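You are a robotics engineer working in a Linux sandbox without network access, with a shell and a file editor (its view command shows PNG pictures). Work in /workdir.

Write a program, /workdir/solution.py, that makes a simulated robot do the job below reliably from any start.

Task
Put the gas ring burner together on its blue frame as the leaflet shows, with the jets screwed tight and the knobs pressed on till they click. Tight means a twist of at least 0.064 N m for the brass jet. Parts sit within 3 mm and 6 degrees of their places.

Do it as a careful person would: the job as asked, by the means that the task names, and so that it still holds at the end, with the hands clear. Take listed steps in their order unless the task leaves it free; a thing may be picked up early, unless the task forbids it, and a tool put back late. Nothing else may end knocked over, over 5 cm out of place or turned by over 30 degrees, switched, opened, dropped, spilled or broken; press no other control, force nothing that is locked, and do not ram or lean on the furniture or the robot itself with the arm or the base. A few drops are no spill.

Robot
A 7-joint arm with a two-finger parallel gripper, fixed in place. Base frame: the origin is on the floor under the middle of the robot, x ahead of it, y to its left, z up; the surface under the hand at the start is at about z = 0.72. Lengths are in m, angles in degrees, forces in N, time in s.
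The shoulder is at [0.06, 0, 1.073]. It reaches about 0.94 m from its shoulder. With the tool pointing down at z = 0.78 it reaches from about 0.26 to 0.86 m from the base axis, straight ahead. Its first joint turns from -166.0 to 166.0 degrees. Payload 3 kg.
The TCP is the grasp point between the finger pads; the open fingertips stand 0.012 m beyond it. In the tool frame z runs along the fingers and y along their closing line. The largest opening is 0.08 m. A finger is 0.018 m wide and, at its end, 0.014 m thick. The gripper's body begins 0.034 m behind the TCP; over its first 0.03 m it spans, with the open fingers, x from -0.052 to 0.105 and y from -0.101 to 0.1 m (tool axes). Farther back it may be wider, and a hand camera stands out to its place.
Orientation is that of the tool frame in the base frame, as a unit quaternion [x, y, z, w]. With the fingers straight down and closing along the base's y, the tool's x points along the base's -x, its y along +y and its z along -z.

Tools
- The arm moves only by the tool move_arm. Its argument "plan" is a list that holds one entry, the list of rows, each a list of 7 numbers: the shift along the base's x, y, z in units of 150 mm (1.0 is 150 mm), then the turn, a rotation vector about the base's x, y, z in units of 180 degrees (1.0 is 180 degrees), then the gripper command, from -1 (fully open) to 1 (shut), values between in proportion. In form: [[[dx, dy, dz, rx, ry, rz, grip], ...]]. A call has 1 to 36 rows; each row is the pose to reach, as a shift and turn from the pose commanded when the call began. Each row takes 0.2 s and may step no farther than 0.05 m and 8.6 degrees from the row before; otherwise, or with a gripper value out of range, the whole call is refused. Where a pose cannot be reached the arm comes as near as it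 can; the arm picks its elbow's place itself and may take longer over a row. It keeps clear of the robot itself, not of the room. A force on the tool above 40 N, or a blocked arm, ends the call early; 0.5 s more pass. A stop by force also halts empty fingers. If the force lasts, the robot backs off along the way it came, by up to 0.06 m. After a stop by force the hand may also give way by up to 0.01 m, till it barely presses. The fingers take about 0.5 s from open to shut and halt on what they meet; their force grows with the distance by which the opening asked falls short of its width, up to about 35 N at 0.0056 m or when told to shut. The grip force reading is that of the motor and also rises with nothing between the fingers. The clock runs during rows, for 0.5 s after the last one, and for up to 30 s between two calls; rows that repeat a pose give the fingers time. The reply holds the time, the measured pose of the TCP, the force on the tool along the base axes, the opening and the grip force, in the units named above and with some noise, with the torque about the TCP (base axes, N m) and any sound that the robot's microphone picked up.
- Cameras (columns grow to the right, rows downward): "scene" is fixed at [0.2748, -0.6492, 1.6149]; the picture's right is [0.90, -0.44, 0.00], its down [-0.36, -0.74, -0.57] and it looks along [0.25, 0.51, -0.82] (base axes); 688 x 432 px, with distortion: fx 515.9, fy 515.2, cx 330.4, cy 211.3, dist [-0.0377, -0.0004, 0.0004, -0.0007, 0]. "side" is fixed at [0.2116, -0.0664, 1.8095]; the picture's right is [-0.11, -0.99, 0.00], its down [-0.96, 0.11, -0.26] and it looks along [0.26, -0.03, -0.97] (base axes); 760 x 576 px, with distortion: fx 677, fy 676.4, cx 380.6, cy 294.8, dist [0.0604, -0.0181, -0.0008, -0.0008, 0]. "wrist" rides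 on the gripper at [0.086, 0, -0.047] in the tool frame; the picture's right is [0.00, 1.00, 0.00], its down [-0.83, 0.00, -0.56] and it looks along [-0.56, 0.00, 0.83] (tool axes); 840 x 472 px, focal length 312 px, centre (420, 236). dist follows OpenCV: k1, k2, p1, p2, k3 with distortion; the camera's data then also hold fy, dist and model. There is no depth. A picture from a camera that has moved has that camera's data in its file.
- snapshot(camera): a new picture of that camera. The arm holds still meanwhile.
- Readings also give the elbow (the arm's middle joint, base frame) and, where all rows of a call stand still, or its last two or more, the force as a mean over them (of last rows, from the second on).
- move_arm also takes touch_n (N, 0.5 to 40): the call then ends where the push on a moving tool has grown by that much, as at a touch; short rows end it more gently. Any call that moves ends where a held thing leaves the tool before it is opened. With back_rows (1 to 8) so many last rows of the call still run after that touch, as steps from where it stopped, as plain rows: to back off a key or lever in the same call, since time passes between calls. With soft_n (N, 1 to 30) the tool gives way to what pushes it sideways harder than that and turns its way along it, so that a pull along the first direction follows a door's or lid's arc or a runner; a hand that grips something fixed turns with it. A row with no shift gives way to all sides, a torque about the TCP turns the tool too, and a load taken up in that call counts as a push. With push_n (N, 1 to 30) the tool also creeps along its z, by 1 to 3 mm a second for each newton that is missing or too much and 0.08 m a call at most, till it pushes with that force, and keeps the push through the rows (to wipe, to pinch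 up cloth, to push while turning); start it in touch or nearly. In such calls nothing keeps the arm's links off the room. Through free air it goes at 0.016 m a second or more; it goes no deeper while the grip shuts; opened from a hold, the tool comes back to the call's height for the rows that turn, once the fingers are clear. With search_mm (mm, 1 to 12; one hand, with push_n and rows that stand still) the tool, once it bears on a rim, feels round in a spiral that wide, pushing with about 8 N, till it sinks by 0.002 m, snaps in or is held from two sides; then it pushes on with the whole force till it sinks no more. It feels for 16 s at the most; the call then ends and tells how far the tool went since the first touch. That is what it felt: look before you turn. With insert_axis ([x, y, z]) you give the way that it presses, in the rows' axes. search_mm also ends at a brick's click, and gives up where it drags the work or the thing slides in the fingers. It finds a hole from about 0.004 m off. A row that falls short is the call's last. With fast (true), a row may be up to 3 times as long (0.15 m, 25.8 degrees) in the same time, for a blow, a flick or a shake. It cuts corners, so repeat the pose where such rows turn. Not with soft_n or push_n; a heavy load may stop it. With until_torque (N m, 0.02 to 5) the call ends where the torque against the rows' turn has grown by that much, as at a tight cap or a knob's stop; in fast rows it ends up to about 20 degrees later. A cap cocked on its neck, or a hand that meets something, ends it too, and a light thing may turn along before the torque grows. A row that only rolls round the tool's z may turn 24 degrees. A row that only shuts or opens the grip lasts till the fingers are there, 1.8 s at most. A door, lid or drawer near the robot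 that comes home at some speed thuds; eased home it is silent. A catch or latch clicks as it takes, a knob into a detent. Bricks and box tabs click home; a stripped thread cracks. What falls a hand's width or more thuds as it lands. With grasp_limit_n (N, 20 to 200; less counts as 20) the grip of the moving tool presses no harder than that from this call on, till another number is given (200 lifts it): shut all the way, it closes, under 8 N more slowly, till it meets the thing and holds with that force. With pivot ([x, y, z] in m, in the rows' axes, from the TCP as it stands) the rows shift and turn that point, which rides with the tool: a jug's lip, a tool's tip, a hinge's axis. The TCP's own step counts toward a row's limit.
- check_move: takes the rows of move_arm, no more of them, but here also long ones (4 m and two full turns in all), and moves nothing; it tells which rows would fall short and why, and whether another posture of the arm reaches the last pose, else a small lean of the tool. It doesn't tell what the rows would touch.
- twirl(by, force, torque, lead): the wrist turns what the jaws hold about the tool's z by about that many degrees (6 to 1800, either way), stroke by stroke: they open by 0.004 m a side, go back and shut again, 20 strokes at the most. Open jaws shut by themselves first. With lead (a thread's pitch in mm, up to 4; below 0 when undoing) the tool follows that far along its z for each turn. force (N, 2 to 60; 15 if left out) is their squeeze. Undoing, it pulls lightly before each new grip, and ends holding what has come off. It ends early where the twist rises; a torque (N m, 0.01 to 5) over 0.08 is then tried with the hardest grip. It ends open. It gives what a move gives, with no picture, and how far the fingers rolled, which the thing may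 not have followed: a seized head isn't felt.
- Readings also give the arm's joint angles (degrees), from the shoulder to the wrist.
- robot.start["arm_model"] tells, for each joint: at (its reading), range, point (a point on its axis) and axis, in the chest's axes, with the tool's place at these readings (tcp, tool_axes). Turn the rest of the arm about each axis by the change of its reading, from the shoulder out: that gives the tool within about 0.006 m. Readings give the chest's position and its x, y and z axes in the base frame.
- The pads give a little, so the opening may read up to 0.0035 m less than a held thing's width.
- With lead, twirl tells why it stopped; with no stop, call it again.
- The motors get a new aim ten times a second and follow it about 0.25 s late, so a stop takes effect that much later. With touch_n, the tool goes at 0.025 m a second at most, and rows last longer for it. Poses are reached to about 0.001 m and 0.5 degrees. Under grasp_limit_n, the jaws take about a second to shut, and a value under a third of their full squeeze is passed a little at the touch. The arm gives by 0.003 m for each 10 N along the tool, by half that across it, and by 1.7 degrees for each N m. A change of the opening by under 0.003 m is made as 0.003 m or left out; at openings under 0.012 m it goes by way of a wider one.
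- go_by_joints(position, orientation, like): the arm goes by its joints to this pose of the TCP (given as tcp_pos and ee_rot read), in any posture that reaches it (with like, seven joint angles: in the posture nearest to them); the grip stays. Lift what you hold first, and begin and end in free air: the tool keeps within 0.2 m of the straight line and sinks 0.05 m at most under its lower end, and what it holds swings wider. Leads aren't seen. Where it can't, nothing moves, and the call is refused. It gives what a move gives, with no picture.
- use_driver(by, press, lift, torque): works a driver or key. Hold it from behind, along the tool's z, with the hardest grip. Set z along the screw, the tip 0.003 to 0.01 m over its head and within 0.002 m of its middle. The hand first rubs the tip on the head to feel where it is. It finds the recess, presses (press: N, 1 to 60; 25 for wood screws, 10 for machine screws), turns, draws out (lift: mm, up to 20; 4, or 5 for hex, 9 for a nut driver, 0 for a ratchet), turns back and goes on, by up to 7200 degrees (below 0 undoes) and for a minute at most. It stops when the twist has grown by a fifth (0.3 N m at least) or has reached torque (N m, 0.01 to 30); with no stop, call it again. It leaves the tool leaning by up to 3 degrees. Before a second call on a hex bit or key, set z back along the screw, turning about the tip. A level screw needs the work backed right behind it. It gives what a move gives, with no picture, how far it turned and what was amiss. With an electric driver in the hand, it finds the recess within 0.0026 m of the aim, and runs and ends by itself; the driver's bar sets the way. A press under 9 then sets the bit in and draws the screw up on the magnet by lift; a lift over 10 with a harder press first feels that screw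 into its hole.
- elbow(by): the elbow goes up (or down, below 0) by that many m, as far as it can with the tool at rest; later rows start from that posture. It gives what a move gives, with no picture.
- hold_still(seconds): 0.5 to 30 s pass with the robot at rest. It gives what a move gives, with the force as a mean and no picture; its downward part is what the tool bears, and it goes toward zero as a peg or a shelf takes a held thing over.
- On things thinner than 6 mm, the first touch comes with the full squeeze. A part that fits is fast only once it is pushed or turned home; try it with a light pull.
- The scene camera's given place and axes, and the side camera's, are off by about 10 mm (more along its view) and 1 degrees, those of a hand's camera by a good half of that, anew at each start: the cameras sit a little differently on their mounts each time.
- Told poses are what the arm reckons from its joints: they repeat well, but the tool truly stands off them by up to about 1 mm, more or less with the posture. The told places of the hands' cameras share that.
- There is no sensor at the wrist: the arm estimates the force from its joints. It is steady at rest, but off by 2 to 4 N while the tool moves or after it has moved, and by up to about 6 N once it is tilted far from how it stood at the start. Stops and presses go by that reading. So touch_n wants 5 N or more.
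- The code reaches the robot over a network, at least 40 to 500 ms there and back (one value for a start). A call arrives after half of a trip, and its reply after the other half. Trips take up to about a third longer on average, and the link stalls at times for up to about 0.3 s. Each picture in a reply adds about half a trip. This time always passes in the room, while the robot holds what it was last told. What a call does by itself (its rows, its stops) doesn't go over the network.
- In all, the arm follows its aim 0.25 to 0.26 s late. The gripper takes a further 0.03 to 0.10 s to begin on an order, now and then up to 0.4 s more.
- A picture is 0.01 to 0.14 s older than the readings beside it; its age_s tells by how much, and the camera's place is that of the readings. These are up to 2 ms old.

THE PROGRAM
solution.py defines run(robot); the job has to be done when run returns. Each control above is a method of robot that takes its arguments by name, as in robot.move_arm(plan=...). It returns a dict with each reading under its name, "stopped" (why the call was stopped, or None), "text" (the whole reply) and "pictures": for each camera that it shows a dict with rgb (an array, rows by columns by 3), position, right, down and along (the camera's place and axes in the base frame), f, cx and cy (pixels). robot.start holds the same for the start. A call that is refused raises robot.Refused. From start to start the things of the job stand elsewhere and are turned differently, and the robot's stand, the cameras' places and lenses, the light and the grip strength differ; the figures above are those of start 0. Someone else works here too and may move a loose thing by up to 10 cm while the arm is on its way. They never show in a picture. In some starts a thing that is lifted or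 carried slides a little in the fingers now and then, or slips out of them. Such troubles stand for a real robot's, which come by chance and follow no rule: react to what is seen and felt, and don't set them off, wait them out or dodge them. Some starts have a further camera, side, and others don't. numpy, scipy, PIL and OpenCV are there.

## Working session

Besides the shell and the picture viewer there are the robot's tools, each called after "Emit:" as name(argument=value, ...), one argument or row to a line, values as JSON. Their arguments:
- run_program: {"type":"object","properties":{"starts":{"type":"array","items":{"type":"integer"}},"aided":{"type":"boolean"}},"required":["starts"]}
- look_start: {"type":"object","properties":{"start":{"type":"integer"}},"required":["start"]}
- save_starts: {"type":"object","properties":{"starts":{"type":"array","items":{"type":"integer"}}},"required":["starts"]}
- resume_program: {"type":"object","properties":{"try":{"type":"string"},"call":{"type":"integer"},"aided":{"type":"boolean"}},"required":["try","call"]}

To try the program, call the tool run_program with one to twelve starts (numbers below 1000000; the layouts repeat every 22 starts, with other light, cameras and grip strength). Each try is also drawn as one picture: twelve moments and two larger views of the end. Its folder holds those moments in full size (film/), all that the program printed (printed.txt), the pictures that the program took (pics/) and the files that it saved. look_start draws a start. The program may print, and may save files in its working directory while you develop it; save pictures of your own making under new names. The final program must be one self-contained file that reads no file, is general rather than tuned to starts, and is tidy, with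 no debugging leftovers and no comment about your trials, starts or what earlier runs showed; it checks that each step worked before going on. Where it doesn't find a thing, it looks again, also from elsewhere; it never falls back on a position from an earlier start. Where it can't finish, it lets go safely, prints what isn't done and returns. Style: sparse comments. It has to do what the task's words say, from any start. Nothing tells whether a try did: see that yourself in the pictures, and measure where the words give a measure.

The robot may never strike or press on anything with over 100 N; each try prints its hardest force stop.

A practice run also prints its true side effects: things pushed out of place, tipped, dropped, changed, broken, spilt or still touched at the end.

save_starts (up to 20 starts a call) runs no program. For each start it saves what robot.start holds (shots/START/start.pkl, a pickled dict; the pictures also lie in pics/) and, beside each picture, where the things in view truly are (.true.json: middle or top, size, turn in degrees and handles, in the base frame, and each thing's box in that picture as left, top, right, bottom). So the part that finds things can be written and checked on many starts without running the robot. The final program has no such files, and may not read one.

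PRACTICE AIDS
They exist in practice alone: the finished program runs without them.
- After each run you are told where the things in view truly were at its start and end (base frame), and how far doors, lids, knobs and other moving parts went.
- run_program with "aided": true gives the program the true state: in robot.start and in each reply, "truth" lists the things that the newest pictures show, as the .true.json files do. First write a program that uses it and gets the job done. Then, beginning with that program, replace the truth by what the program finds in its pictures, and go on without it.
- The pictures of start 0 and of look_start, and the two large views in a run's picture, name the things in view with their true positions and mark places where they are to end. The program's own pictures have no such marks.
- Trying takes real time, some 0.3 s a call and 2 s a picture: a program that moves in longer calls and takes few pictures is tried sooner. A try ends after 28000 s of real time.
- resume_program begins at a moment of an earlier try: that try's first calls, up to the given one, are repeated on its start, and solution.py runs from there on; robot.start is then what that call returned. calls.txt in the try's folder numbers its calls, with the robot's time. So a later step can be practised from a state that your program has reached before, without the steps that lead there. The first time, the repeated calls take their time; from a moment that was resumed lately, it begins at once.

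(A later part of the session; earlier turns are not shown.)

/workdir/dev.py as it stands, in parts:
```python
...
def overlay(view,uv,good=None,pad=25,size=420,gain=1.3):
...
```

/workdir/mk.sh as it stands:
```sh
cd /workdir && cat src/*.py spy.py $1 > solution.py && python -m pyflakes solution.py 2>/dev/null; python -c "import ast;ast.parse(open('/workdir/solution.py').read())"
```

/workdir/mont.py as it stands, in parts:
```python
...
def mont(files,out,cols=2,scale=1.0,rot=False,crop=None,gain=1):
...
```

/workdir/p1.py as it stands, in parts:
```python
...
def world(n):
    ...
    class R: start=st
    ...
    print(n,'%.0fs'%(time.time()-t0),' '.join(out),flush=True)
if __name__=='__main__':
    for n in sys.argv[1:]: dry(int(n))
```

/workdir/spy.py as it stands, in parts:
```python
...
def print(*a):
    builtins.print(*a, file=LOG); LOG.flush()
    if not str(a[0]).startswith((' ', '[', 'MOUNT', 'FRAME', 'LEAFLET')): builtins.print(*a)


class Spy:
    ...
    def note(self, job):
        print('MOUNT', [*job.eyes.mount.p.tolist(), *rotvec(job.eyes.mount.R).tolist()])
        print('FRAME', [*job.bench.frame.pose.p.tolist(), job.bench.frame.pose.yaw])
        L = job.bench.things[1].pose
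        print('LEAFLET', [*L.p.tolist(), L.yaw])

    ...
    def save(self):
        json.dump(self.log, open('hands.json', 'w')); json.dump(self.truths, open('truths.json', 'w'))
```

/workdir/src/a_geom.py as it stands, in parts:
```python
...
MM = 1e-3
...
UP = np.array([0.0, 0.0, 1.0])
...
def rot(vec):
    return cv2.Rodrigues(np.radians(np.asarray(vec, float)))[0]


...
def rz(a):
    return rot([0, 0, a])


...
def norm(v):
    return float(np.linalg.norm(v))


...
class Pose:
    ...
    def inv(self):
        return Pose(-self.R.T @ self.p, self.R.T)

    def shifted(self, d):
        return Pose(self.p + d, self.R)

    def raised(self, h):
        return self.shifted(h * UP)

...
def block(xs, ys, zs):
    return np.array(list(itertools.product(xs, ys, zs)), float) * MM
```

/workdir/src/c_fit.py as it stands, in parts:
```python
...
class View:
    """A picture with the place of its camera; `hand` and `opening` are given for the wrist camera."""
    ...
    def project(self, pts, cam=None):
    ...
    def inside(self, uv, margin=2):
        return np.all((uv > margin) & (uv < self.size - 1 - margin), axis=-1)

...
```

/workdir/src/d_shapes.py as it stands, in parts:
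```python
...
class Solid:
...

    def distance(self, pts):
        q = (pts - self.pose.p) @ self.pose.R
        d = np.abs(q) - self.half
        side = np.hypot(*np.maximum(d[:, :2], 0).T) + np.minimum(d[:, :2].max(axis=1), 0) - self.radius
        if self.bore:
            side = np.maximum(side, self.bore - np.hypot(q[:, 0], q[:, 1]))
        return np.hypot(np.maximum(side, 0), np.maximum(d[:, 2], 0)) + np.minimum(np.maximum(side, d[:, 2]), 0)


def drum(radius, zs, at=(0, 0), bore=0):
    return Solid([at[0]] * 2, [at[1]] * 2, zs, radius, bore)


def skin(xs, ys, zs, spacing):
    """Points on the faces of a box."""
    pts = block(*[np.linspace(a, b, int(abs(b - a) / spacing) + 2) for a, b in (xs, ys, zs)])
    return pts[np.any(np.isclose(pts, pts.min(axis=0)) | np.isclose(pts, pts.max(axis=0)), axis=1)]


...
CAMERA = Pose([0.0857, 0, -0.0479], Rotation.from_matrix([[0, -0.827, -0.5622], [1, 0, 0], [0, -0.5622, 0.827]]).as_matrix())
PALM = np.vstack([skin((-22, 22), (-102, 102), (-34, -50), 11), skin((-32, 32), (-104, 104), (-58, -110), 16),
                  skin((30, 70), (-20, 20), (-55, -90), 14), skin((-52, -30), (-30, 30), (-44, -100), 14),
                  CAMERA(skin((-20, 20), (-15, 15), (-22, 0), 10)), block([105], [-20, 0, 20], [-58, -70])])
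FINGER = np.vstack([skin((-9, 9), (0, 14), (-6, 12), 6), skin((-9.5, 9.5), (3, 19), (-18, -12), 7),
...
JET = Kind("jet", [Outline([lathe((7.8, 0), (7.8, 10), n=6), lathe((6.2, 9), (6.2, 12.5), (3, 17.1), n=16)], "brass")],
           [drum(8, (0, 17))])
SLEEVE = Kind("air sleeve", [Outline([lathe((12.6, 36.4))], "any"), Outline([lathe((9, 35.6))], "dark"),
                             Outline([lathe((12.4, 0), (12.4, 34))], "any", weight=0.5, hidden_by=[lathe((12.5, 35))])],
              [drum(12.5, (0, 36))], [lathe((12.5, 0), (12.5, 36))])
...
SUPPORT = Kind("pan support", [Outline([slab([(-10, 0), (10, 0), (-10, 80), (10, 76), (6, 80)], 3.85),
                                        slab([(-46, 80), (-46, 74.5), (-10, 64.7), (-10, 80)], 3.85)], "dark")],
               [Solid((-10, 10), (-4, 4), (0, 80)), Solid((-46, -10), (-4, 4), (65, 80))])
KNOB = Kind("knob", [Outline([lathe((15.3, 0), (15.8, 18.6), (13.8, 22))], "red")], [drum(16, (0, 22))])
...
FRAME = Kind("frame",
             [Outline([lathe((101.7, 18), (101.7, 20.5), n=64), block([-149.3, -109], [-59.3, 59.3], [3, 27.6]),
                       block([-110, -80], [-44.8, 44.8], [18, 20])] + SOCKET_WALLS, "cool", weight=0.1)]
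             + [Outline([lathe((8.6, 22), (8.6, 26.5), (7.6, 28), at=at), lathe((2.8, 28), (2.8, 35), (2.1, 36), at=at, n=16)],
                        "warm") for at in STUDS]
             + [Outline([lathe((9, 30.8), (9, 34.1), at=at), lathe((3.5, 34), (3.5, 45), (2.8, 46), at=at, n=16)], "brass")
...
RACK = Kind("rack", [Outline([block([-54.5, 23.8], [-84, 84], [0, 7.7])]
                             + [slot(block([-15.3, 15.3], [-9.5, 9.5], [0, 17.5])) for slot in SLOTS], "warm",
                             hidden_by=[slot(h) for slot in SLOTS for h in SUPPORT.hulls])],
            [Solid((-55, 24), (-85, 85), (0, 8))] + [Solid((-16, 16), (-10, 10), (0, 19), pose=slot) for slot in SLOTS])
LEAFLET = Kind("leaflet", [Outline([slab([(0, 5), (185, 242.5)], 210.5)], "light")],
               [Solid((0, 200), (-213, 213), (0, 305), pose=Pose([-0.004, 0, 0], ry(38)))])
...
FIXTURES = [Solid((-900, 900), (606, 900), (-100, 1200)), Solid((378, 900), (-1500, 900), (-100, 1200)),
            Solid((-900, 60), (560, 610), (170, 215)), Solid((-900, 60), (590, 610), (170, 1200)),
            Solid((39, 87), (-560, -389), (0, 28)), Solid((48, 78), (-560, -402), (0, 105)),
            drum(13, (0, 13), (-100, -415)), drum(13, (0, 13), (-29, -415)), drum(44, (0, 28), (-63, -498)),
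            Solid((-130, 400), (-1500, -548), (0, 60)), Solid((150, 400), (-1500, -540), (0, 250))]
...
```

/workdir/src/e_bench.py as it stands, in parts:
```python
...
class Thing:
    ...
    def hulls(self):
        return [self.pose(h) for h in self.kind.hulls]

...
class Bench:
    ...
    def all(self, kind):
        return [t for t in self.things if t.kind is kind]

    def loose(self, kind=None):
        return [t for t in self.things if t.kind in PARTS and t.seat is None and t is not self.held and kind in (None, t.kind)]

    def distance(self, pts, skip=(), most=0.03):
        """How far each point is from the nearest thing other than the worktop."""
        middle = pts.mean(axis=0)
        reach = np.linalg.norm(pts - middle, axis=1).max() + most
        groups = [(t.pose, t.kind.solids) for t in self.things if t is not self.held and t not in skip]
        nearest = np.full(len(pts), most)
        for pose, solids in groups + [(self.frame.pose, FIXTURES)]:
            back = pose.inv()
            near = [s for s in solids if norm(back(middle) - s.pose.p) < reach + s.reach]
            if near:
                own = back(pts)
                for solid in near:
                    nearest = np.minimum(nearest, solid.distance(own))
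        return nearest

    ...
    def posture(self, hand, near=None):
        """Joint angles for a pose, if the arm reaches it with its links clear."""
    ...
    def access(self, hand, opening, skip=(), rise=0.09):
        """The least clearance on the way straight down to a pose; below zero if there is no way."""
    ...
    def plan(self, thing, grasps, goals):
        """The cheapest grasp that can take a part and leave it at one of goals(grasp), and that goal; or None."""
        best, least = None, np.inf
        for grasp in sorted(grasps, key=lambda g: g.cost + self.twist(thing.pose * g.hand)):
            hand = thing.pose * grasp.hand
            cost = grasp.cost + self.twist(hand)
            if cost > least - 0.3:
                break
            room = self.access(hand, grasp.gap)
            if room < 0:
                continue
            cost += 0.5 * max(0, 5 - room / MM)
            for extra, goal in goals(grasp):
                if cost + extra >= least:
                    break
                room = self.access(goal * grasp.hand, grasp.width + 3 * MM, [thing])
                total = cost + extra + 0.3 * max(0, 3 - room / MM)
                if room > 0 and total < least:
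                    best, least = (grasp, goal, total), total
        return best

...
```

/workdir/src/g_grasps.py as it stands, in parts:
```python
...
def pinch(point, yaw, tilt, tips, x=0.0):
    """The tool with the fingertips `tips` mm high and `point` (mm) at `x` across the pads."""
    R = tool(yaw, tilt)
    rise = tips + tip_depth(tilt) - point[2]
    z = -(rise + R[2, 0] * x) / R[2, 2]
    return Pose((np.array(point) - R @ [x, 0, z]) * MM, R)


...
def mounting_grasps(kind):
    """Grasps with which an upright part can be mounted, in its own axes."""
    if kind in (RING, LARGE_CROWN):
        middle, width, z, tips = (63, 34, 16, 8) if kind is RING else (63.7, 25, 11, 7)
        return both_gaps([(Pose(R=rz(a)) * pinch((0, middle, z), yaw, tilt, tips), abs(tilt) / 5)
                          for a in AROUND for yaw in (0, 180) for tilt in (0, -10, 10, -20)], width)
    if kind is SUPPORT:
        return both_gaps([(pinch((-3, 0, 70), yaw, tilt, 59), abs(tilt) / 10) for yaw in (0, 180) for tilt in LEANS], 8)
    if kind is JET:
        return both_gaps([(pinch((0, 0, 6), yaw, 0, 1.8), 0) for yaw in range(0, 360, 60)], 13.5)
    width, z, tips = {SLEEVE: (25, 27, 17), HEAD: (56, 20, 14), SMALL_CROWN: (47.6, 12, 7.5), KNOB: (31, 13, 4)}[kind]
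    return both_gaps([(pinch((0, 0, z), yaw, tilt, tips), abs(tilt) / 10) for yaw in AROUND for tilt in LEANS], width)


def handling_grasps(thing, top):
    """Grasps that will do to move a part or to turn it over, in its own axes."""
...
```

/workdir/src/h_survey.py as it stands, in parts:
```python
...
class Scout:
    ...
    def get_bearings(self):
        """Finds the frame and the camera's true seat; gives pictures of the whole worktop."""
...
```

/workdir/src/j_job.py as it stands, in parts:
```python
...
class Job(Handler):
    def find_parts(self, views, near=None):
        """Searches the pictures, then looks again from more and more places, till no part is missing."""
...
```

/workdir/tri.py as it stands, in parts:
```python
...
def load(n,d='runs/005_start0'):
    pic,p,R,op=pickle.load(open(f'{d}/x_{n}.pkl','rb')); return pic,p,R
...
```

```bash
cd /workdir && cat v/a.txt v/b.txt; kill -- -$(cat /tmp/bash_jobs.1000/50f218f7c43a/pid); pkill -f p1.py; OMP_NUM_THREADS=1 timeout 200 python -m cProfile -s cumtime p1.py 0 | head -32
```

```text
0 85s mv0>0 up-25>42 je mv0>0 up40>-25 je up-25>48 je sl sl sl ri he cr up0>0 up0>0 up0>0 up0>0 up0>0 LOOP su su su su kn kn
1 87s up45>-25 je up-20>42 je mv-10>-10 mv-20>-20 mv-20>-20 mv-20>-20 mv-20>-20 LOOP sl sl STUCK air sleeve[ 0.034 -0.363  0.   ] ri he cr up0>0 up0>0 up0>0 up0>0 up0>0 LOOP su su su su(10) kn kn
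2 89s up45>-20 je up-25>48 je up-20>48 je sl sl sl ri he cr up0>0 up0>0 up0>0 up0>0 up0>0 LOOP su su su su(20) kn kn
3 95s mv0>0 up35>-28 je up-20>48 je mv-10>-10 up-25>48 je sl sl sl ri he cr up0>0 up0>0 up0>0 up0>0 up0>0 LOOP su su su su(30) kn kn
4 92s mv0>0 up45>-25 je up-25>48 je mv-20>-20 mv0>0 mv0>0 mv0>0 mv0>0 LOOP sl sl sl ri he cr(-20) up0>0 up0>0 up0>0 up0>0 up0>0 LOOP su su su su(10) kn kn
5 82s mv0>0 mv0>0 mv0>0 mv0>0 mv0>0 LOOP mv0>0 mv0>0 mv0>0 mv0>0 mv0>0 LOOP mv0>0 mv0>0 mv0>0 mv0>0 mv0>0 LOOP sl sl sl ri he(-10) cr up0>0 up0>0 up0>0 up0>0 up0>0 LOOP su su su su(10) kn(-20) kn
11 89s up-25>48 je up-25>48 je mv-10>-10 up45>-25 je sl sl sl(-10) ri he cr up0>0 up0>0 up0>0 up0>0 up0>0 LOOP su su su(-10) su(42) kn kn
12 93s up-20>42 je up-25>42 je up45>-25 je sl sl sl ri he cr(-10) up0>0 up0>0 up0>0 up0>0 up0>0 LOOP su su su su kn(-20) kn
13 78s up45>-20 je up-20>48 je up-25>48 je sl sl sl ri he cr(-10) up0>0 up0>0 up0>0 up0>0 up0>0 LOOP su su su su kn kn
14 83s up-20>48 je STUCK jet[ 0.0856 -0.1929  0.0068] STUCK jet[ 0.1459 -0.2762  0.0068] sl sl(-10) STUCK air sleeve[ 0.1   -0.323  0.   ] ri he cr up0>0 up0>0 up0>0 up0>0 up0>0 LOOP su su su su kn kn
15 90s up-25>48 je up-20>48 je up45>-20 je sl(-10) sl sl(-10) ri he cr up0>0 up0>0 up0>0 up0>0 up0>0 LOOP su su su su kn kn
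16 87s up45>-25 je up-25>48 je STUCK jet[ 0.1132 -0.3618  0.0068] sl sl sl ri he cr(10) up0>0 up0>0 up0>0 up0>0 up0>0 LOOP su su su su(10) kn(-10) kn
0 100s mv0>0 up-25>42 je mv0>0 up40>-25 je up-25>48 je sl sl sl ri he cr up0>0 up0>0 up0>0 up0>0 up0>0 LOOP su su su su kn kn
         38347630 function calls (38332365 primitive calls) in 100.480 seconds

   Ordered by: cumulative time

   ncalls  tottime  percall  cumtime  percall filename:lineno(function)
    399/1    0.023    0.000  100.481  100.481 {built-in method builtins.exec}
        1    0.000    0.000  100.481  100.481 p1.py:1(<module>)
        1    0.001    0.001  100.086  100.086 p1.py:25(dry)
      115    0.000    0.000   99.997    0.870 {built-in method builtins.next}
       30    0.117    0.004   99.828    3.328 <string>:663(plan)
    36096    0.148    0.000   98.942    0.003 <string>:647(access)
       56    0.000    0.000   98.166    1.753 p1.py:31(<genexpr>)
       31    0.003    0.000   98.166    3.167 <string>:1373(mounting_plan)
    42014    0.271    0.000   93.565    0.002 <string>:629(room)
    42024    4.298    0.000   91.604    0.002 <string>:614(distance)
   834487   40.268    0.000   68.989    0.000 <string>:424(distance)
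  1118671   29.836    0.000   29.836    0.000 {method 'reduce' of 'numpy.ufunc' objects}
   887380    0.311    0.000   28.825    0.000 {method 'max' of 'numpy.ndarray' objects}
   887380    0.194    0.000   28.514    0.000 _methods.py:41(_amax)
  2672566    7.757    0.000    8.119    0.000 <string>:63(__call__)
  2042830    1.304    0.000    7.226    0.000 <string>:49(norm)
  2084886    3.463    0.000    6.673    0.000 _linalg.py:2623(norm)
     3577    0.050    0.000    4.516    0.001 <string>:636(posture)
     3577    0.358    0.000    3.208    0.001 <string>:120(solve)
   813098    1.607    0.000    2.527    0.000 <string>:69(inv)
       20    0.001    0.000    1.830    0.091 p1.py:34(<genexpr>)
    17686    0.796    0.000    1.823    0.000 <string>:111(forward)
  2042831    1.122    0.000    1.122    0.000 {method 'dot' of 'numpy.ndarray' objects}
   981616    0.472    0.000    1.121    0.000 <string>:59(__init__)
    45864    0.030    0.000    0.968    0.000 {method 'mean' of 'numpy.ndarray' objects}
       57    0.002    0.000    0.948    0.017 __init__.py:1(<module>)
```

```bash
cd /workdir && python - <<'E'
s=open('src/d_shapes.py').read()
a=s.index('    def distance(self, pts):'); b=s.index('\n\ndef drum')
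s=s[:a]+'''    def distance(self, pts):
        q = self.pose.R.T @ (pts - self.pose.p).T
        x, y, z = np.abs(q) - self.half[:, None]
        side = np.sqrt(np.maximum(x, 0) ** 2 + np.maximum(y, 0) ** 2) + np.minimum(np.maximum(x, y), 0) - self.radius
        if self.bore:
            side = np.maximum(side, self.bore - np.sqrt(q[0] ** 2 + q[1] ** 2))
        return np.sqrt(np.maximum(side, 0) ** 2 + np.maximum(z, 0) ** 2) + np.minimum(np.maximum(side, z), 0)
'''+s[b:]
open('src/d_shapes.py','w').write(s)
s=open('src/e_bench.py').read()
s=s.replace('''            back = pose.inv()
            near = [s for s in solids if norm(back(middle) - s.pose.p) < reach + s.reach]
            if near:
                own = back(pts)
''','''            centre = (middle - pose.p) @ pose.R
            near = [s for s in solids if norm(centre - s.pose.p) < reach + s.reach]
            if near:
                own = (pts - pose.p) @ pose.R
''')
s=s.replace('''        best, least = None, np.inf
        for grasp in''','''        best, least, rooms = None, np.inf, {}
        for grasp in''').replace('''                room = self.access(goal * grasp.hand, grasp.width + 3 * MM, [thing])
''','''                there = goal * grasp.hand
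                key = tuple(np.round(np.r_[there.p / MM, 50 * there.R.ravel()]) + 0.0)
                if key not in rooms:
                    rooms[key] = self.access(there, grasp.width + 3 * MM, [thing])
                room = rooms[key]
''')
open('src/e_bench.py','w').write(s)
s=open('src/g_grasps.py').read()
s=s.replace("(63.7, 25, 11, 7)","(63.7, 25, 11, 7.6)")
open('src/g_grasps.py','w').write(s)
E
cat > p2.py <<'E'
from p1 import *
def top(b,out):
    im=np.full((800,1000,3),200,np.uint8); inv=b.frame.pose.inv()
    def px(p): return np.c_[600-p[:,1]*1000,400-p[:,0]*1000].astype(np.int32)
    for s in FIXTURES:
        c=s.pose(np.array(list(itertools.product(*[(-h-s.radius*(i<2),h+s.radius*(i<2)) for i,h in enumerate(s.half)])))); cv2.polylines(im,[cv2.convexHull(px(c))],True,(0,0,0))
    for t in b.things:
        for h in t.hulls(): cv2.fillConvexPoly(im,cv2.convexHull(px(inv(h))),{JET:(0,160,255),KNOB:(0,0,255),FRAME:(200,120,0),SLEEVE:(255,255,255),RACK:(80,140,200),LEAFLET:(230,230,230)}.get(t.kind,(40,40,40)))
    for t in b.all(SUPPORT):
        for h in t.hulls(): cv2.fillConvexPoly(im,cv2.convexHull(px(inv(h))),(40,40,40))
    c=px(inv(b.chain.shoulder[None]))[0]
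    for r in (780,850): cv2.circle(im,(int(c[0]),int(c[1])),r,(0,150,0))
    return im[150:750,450:]
if __name__=='__main__':
  ims=[]
  for n in map(int,sys.argv[1:]):
    job,b=world(n); im=np.ascontiguousarray(top(b,None)); cv2.putText(im,str(n),(10,30),0,1,(0,0,0),2); ims.append(im)
    for t in b.loose(JET)+b.loose(SLEEVE):
        gs=handling_grasps(t,b.top); ok=[g for g in gs if b.access(t.pose*g.hand,g.gap)>0]
        if len(ok)<6:
            reach=[g for g in gs if b.posture(t.pose*g.hand) is not None]
            print(n,t.kind.name,np.round(b.frame.pose.inv()(t.middle)/MM),'r %.3f'%norm((t.middle-b.chain.shoulder)[:2]),'ok',len(ok),'reach',len(reach),'of',len(gs),'best room %.1f'%(max([b.room(t.pose*g.hand,g.gap) for g in reach] or [-1])/MM))
  mont(ims,'v/m.png',3,.9)
E
OMP_NUM_THREADS=1 python p2.py $(seq 0 21) ; OMP_NUM_THREADS=1 python p2.py 1 14 16 5 4 19 > /dev/null
```

```text
1 jet [-109. -260.    7.] r 0.583 ok 2 reach 50 of 60 best room 1.6
1 air sleeve [  34. -363.   18.] r 0.760 ok 0 reach 276 of 432 best room -0.9
4 jet [ 155. -253.    7.] r 0.818 ok 1 reach 16 of 60 best room 1.8
4 air sleeve [  79. -282.   18.] r 0.763 ok 2 reach 262 of 432 best room 2.0
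6 jet [ 111. -258.    7.] r 0.777 ok 0 reach 40 of 60 best room -6.1
6 jet [ -74. -211.    7.] r 0.591 ok 4 reach 52 of 60 best room 5.4
7 air sleeve [  87. -287.   18.] r 0.880 ok 0 reach 10 of 432 best room -5.5
8 jet [ -46. -264.    7.] r 0.701 ok 0 reach 46 of 60 best room -1.6
9 jet [  76. -130.    7.] r 0.759 ok 0 reach 50 of 60 best room -5.8
9 jet [ 108. -271.    7.] r 0.862 ok 0 reach 6 of 60 best room -5.7
9 air sleeve [  82. -325.   18.] r 0.875 ok 0 reach 16 of 432 best room -4.3
10 jet [ 163. -204.    7.] r 0.811 ok 0 reach 18 of 60 best room -22.5
14 jet [  93. -197.    7.] r 0.778 ok 0 reach 42 of 60 best room -5.6
14 jet [ 148. -268.    7.] r 0.861 ok 0 reach 2 of 60 best room -11.8
14 air sleeve [ 100. -323.   18.] r 0.851 ok 0 reach 56 of 432 best room -3.1
16 jet [ 105. -359.    7.] r 0.846 ok 0 reach 4 of 60 best room -17.3
18 jet [ 102. -174.    7.] r 0.759 ok 0 reach 42 of 60 best room -6.1
19 jet [ 113. -197.    7.] r 0.844 ok 0 reach 4 of 60 best room -7.7
```

View /workdir/v/m.png

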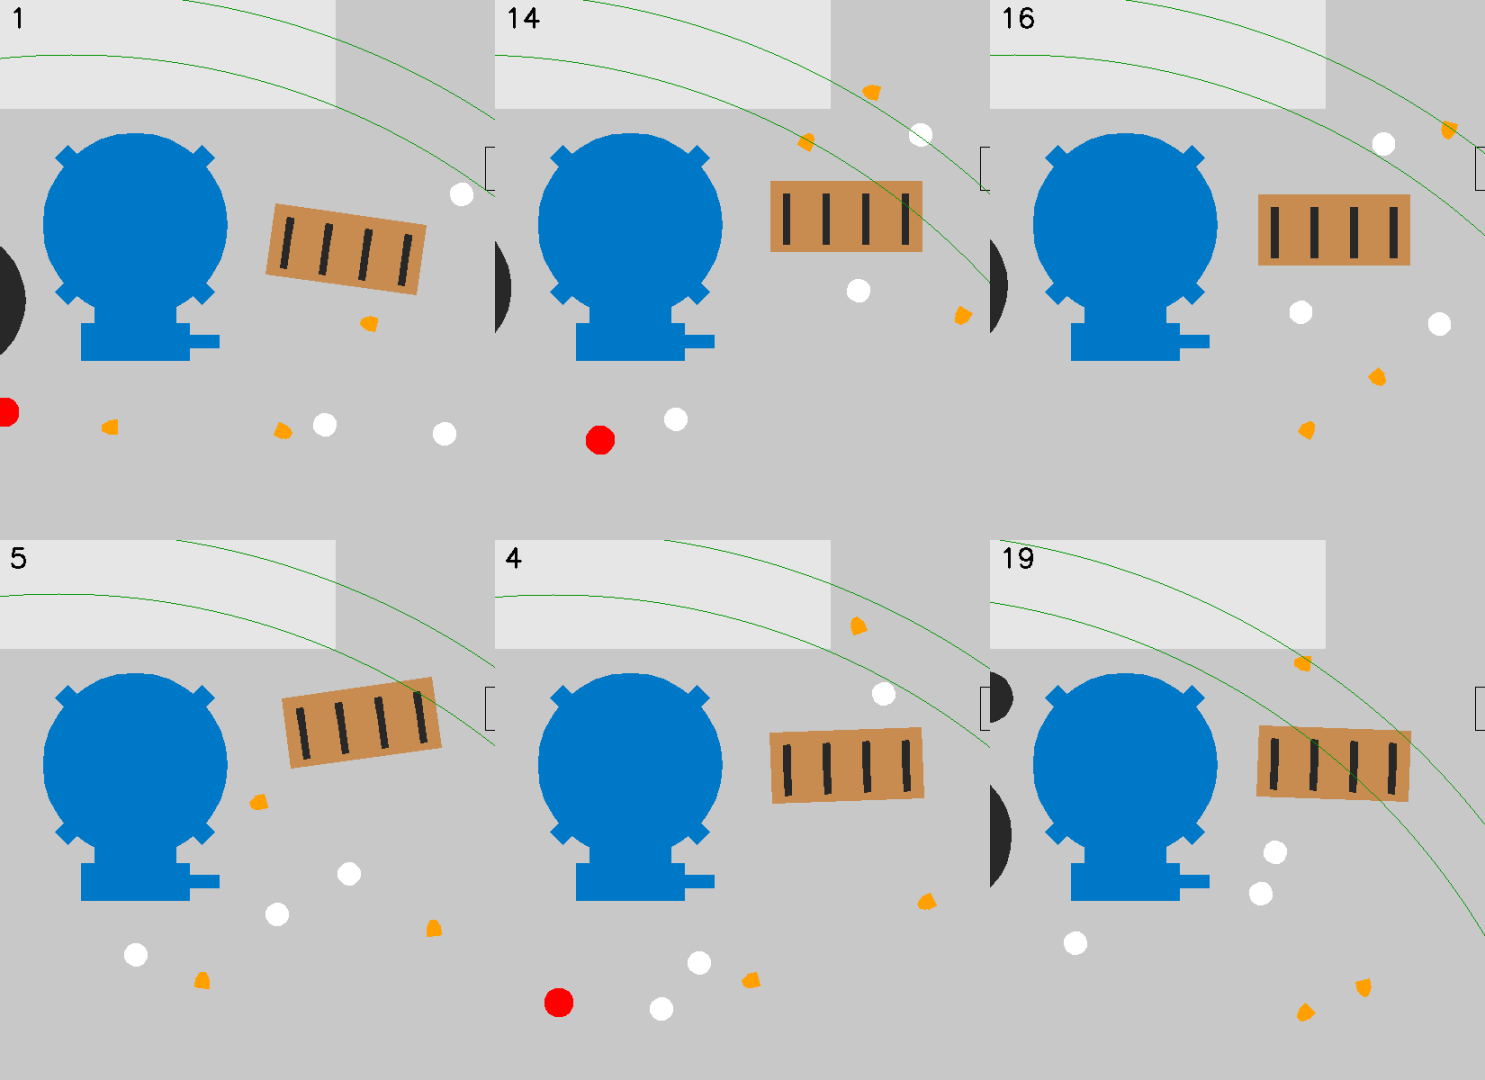

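```bash
cd /workdir && ls runs/006_start0/film runs/005_start0/film runs/003_start0/pics | head -70 | tr '\n' ' '; python - <<'E'
import glob,cv2,numpy as np
from mont import mont
fs=sorted(glob.glob('/workdir/runs/006_start0/film/*'))
print(cv2.imread(fs[0]).shape)
mont(fs[:12],'/workdir/v/m.png',4,.6)
E
```

```text
runs/003_start0/pics: 000_scene.json 000_scene.png 000_side.json 000_side.png 000_wrist.json 000_wrist.png 002_wrist.json 002_wrist.png 005_wrist.json 005_wrist.png 007_wrist.json 007_wrist.png 009_wrist.json 009_wrist.png 012_wrist.json 012_wrist.png 014_wrist.json 014_wrist.png 016_wrist.json 016_wrist.png 019_wrist.json 019_wrist.png 021_wrist.json 021_wrist.png 025_wrist.json 025_wrist.png 027_wrist.json 027_wrist.png 029_wrist.json 029_wrist.png 032_wrist.json 032_wrist.png 034_wrist.json 034_wrist.png 036_wrist.json 036_wrist.png 040_wrist.json 040_wrist.png 042_wrist.json 042_wrist.png 046_wrist.json 046_wrist.png 048_wrist.json 048_wrist.png 051_wrist.json 051_wrist.png 053_wrist.json 053_wrist.png 055_wrist.json 055_wrist.png  runs/005_start0/film: 00_0s.png 01_17s.png 02_35s.png 03_55s.png 04_71s.png 05_87s.png 06_99s.png 07_117s.png 08_137s.png 09_165s.png 10_198s.png 11_230s.png  runs/006_start0/film: 00_0s.png 01_28s.png 02_46s.png (400, 640, 3)
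```

View /workdir/v/m.png

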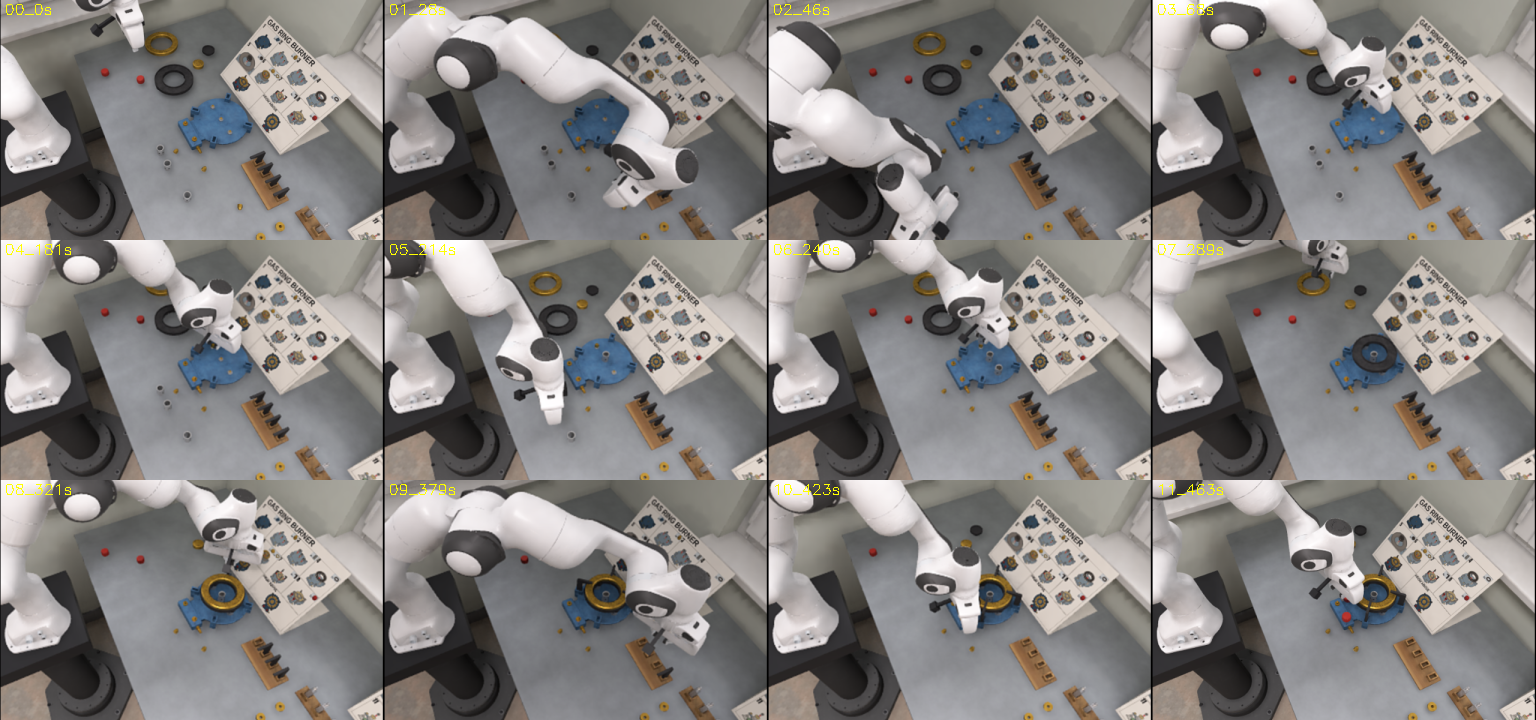

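```bash
cd /workdir && cat > h1.py <<'E'
from d1 import *
ims=[]
for f,c in [('05_214s',(250,260)),('10_423s',(320,210)),('11_463s',(310,170)),('09_379s',(500,240)),('01_28s',(420,310))]:
    im=cv2.imread(f'runs/006_start0/film/{f}.png'); im=cv2.copyMakeBorder(im,80,80,80,80,0)[c[1]+10:c[1]+150,c[0]+10:c[0]+150]; ims.append(cv2.resize(im,None,fx=2.7,fy=2.7,interpolation=cv2.INTER_CUBIC))
k=0
for n in range(40):
    st=pickle.load(open(f'shots/{n}/start.pkl','rb')); H=Pose(st['tcp_pos'],Rotation.from_quat(st['ee_rot']).as_matrix())
    v=View(st['pictures']['scene']); uv=v.project(H(PALM))
    if v.inside(uv,15).all() and k<7:
        k+=1; ims.append(overlay(v,uv[::2],None,20,378,1))
mont(ims,'v/m.png',4)
E
python h1.py
```

```text
(no output)
```

View /workdir/v/m.png

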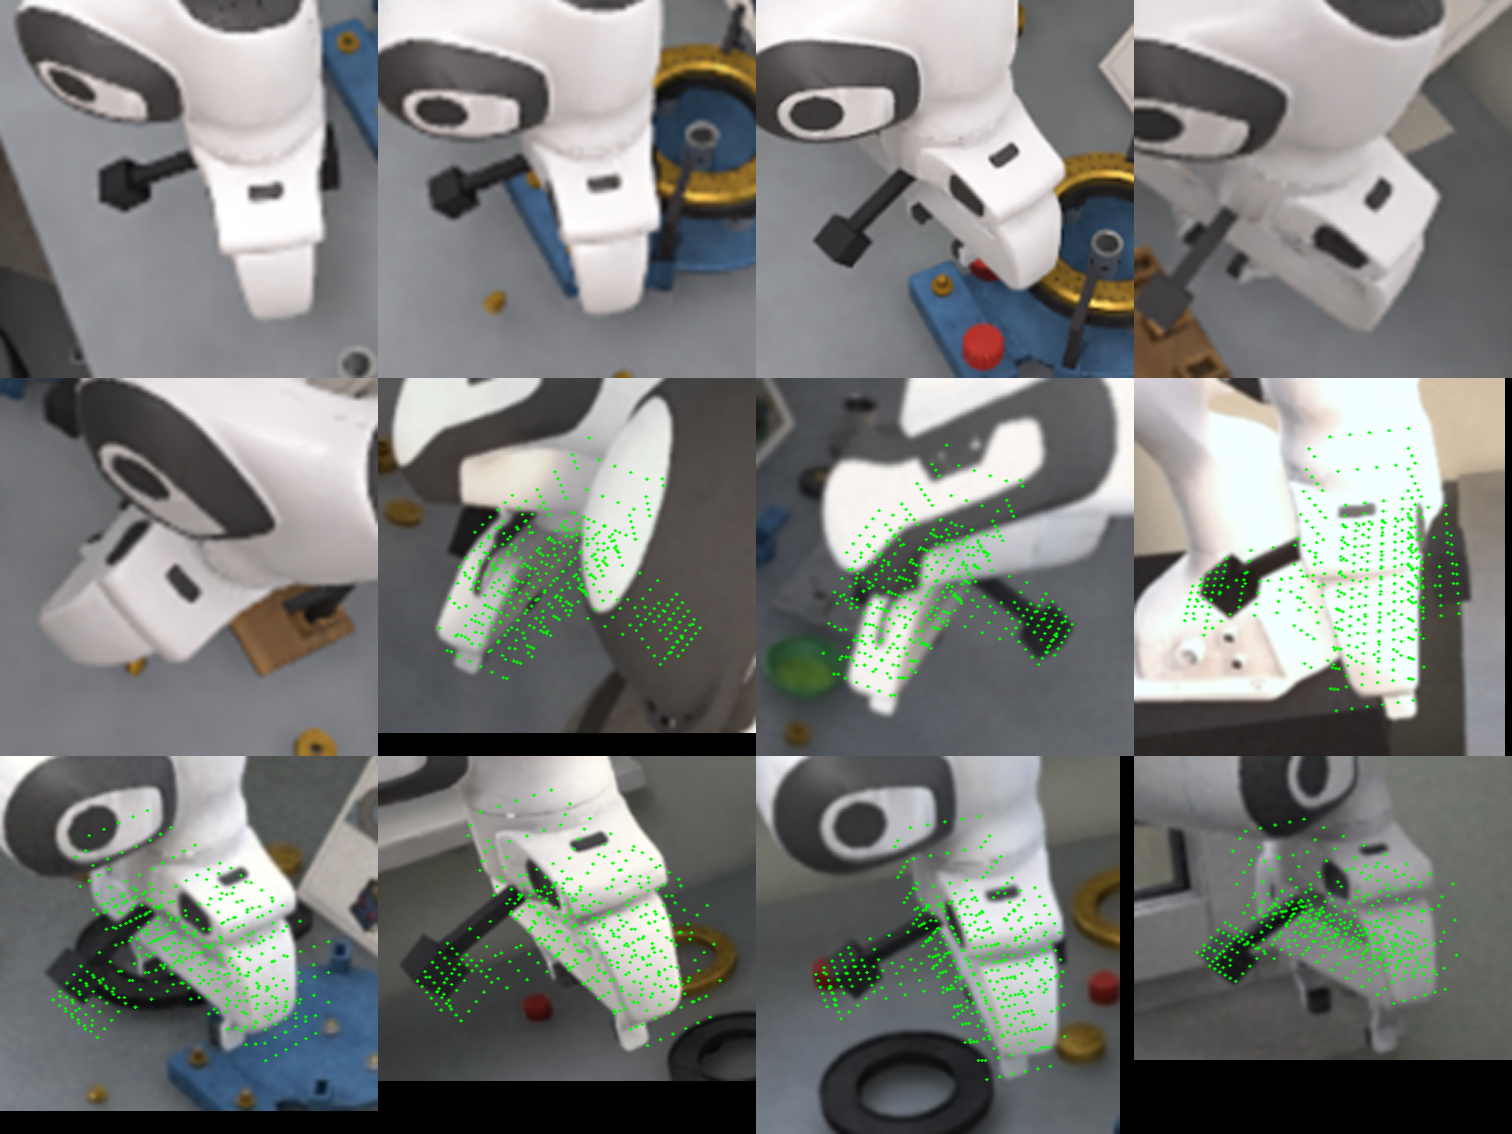

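```bash
cd /workdir && python - <<'E'
s=open('src/d_shapes.py').read()
s=s.replace('''skin((30, 70), (-20, 20), (-55, -90), 14), skin((-52, -30), (-30, 30), (-44, -100), 14),
                  CAMERA(skin((-20, 20), (-15, 15), (-22, 0), 10)), block([105], [-20, 0, 20], [-58, -70])])''','''skin((30, 75), (-8, 8), (-58, -90), 14), skin((-52, -30), (-30, 30), (-44, -100), 14),
                  CAMERA(skin((-15, 15), (-15, 15), (-24, 0), 10)), block([105], [-15, 0, 15], [-58, -70])])''')
open('src/d_shapes.py','w').write(s)
E
cat > p3.py <<'E'
from p1 import *
def rich(t,b,rolls):
    out=[]; c=(t.middle-UP*.72)/MM
    for yaw in range(0,360,15):
        for tilt in (0,-10,10,-20,20,-25,-30,30,40,48):
            for roll in rolls:
                if t.kind is JET: h=pinch(c,yaw,tilt,1.8+abs(roll)*.4,-tilt/13)
                else: h=pinch(c+[0,0,12],yaw,tilt,24)
                h=h.raised(.72); h=Pose(h.p,rot(rz(yaw)[:,0]*roll)@h.R)
                out.append(h)
    return [h for h in out if b.posture(h) is not None]
for n,xy in [(1,(34,-363)),(6,(111,-258)),(7,(87,-287)),(8,(-46,-264)),(9,(76,-130)),(9,(108,-271)),(9,(82,-325)),(10,(163,-204)),(14,(93,-197)),(14,(148,-268)),(14,(100,-323)),(16,(105,-359)),(18,(102,-174)),(19,(113,-197))]:
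    job,b=world(n); t=min(b.loose(),key=lambda t:norm(b.frame.pose.inv()(t.middle)[:2]/MM-xy)); gap=.024 if t.kind is JET else .032
    b.things=[x for x in b.things if x is t or x.kind not in (JET,SLEEVE)]
    def best(hs,skip=()): 
        r=[b.room(h,gap,[t,*skip]) for h in hs]; return '%.0f(%d)'%(max(r or [-1])/MM,sum(x>.001 for x in r))
    h0=rich(t,b,(0,)); h1=rich(t,b,(-10,10) if t.kind is JET else (-20,-10,10,20)); S=b.all(SUPPORT)
    near=sorted(S,key=lambda s:norm(s.middle-t.middle))
    line='%d %s %s any-yaw %s roll %s | without nearest k: %s'%(n,t.kind.name,xy,best(h0),best(h1),[best(h0,near[:k]) for k in (1,2,3,4)])
    for x in S+b.all(RACK): x.pose=x.pose.shifted(b.frame.pose.R@[-.04,0,0])
    print(line,'rack-40',best(h0),flush=True)
E
OMP_NUM_THREADS=1 python p3.py
```

```text
1 air sleeve (34, -363) any-yaw -0(0) roll 5(11) | without nearest k: ['13(20)', '14(41)', '15(42)', '15(42)'] rack-40 11(13)
6 jet (111, -258) any-yaw 1(0) roll 6(2) | without nearest k: ['10(3)', '10(6)', '15(17)', '15(24)'] rack-40 11(11)
7 air sleeve (87, -287) any-yaw -4(0) roll 16(4) | without nearest k: ['2(1)', '22(6)', '22(6)', '22(6)'] rack-40 17(6)
8 jet (-46, -264) any-yaw 17(29) roll 18(58) | without nearest k: ['20(31)', '27(54)', '27(100)', '27(154)'] rack-40 3(2)
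9 jet (76, -130) any-yaw 2(2) roll 2(1) | without nearest k: ['6(12)', '10(17)', '10(17)', '10(17)'] rack-40 6(9)
9 jet (108, -271) any-yaw -4(0) roll -6(0) | without nearest k: ['-3(0)', '2(1)', '2(1)', '2(1)'] rack-40 13(4)
9 air sleeve (82, -325) any-yaw -5(0) roll -3(0) | without nearest k: ['-1(0)', '21(6)', '21(6)', '21(6)'] rack-40 14(3)
10 jet (163, -204) any-yaw -20(0) roll -15(0) | without nearest k: ['-20(0)', '-20(0)', '-20(0)', '-20(0)'] rack-40 -20(0)
14 jet (93, -197) any-yaw -1(0) roll -3(0) | without nearest k: ['6(4)', '9(9)', '11(21)', '13(22)'] rack-40 12(8)
14 jet (148, -268) any-yaw 2(1) roll -2(0) | without nearest k: ['3(2)', '10(3)', '10(3)', '13(3)'] rack-40 13(3)
14 air sleeve (100, -323) any-yaw -2(0) roll -1(0) | without nearest k: ['7(5)', '17(9)', '17(13)', '17(13)'] rack-40 10(7)
16 jet (105, -359) any-yaw 6(1) roll 9(2) | without nearest k: ['12(5)', '12(5)', '12(5)', '12(5)'] rack-40 8(5)
18 jet (102, -174) any-yaw -4(0) roll -0(0) | without nearest k: ['2(1)', '4(7)', '8(13)', '8(13)'] rack-40 6(3)
19 jet (113, -197) any-yaw -4(0) roll -2(0) | without nearest k: ['-3(0)', '-3(0)', '3(1)', '3(1)'] rack-40 5(4)
```

```bash
cd /workdir && cat > x2.py <<'E'


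def run(robot):
    robot = Spy(robot)
    job = Job(robot)
    try:
        views = job.get_bearings(); robot.note(job)
        print('all found', job.find_parts(views), robot.n)
    finally:
        robot.save()
E
sh mk.sh x2.py; python ld.py 007_start10 2 6 12 16 -f -c 2 -s .85
```

```text
(no output)
```

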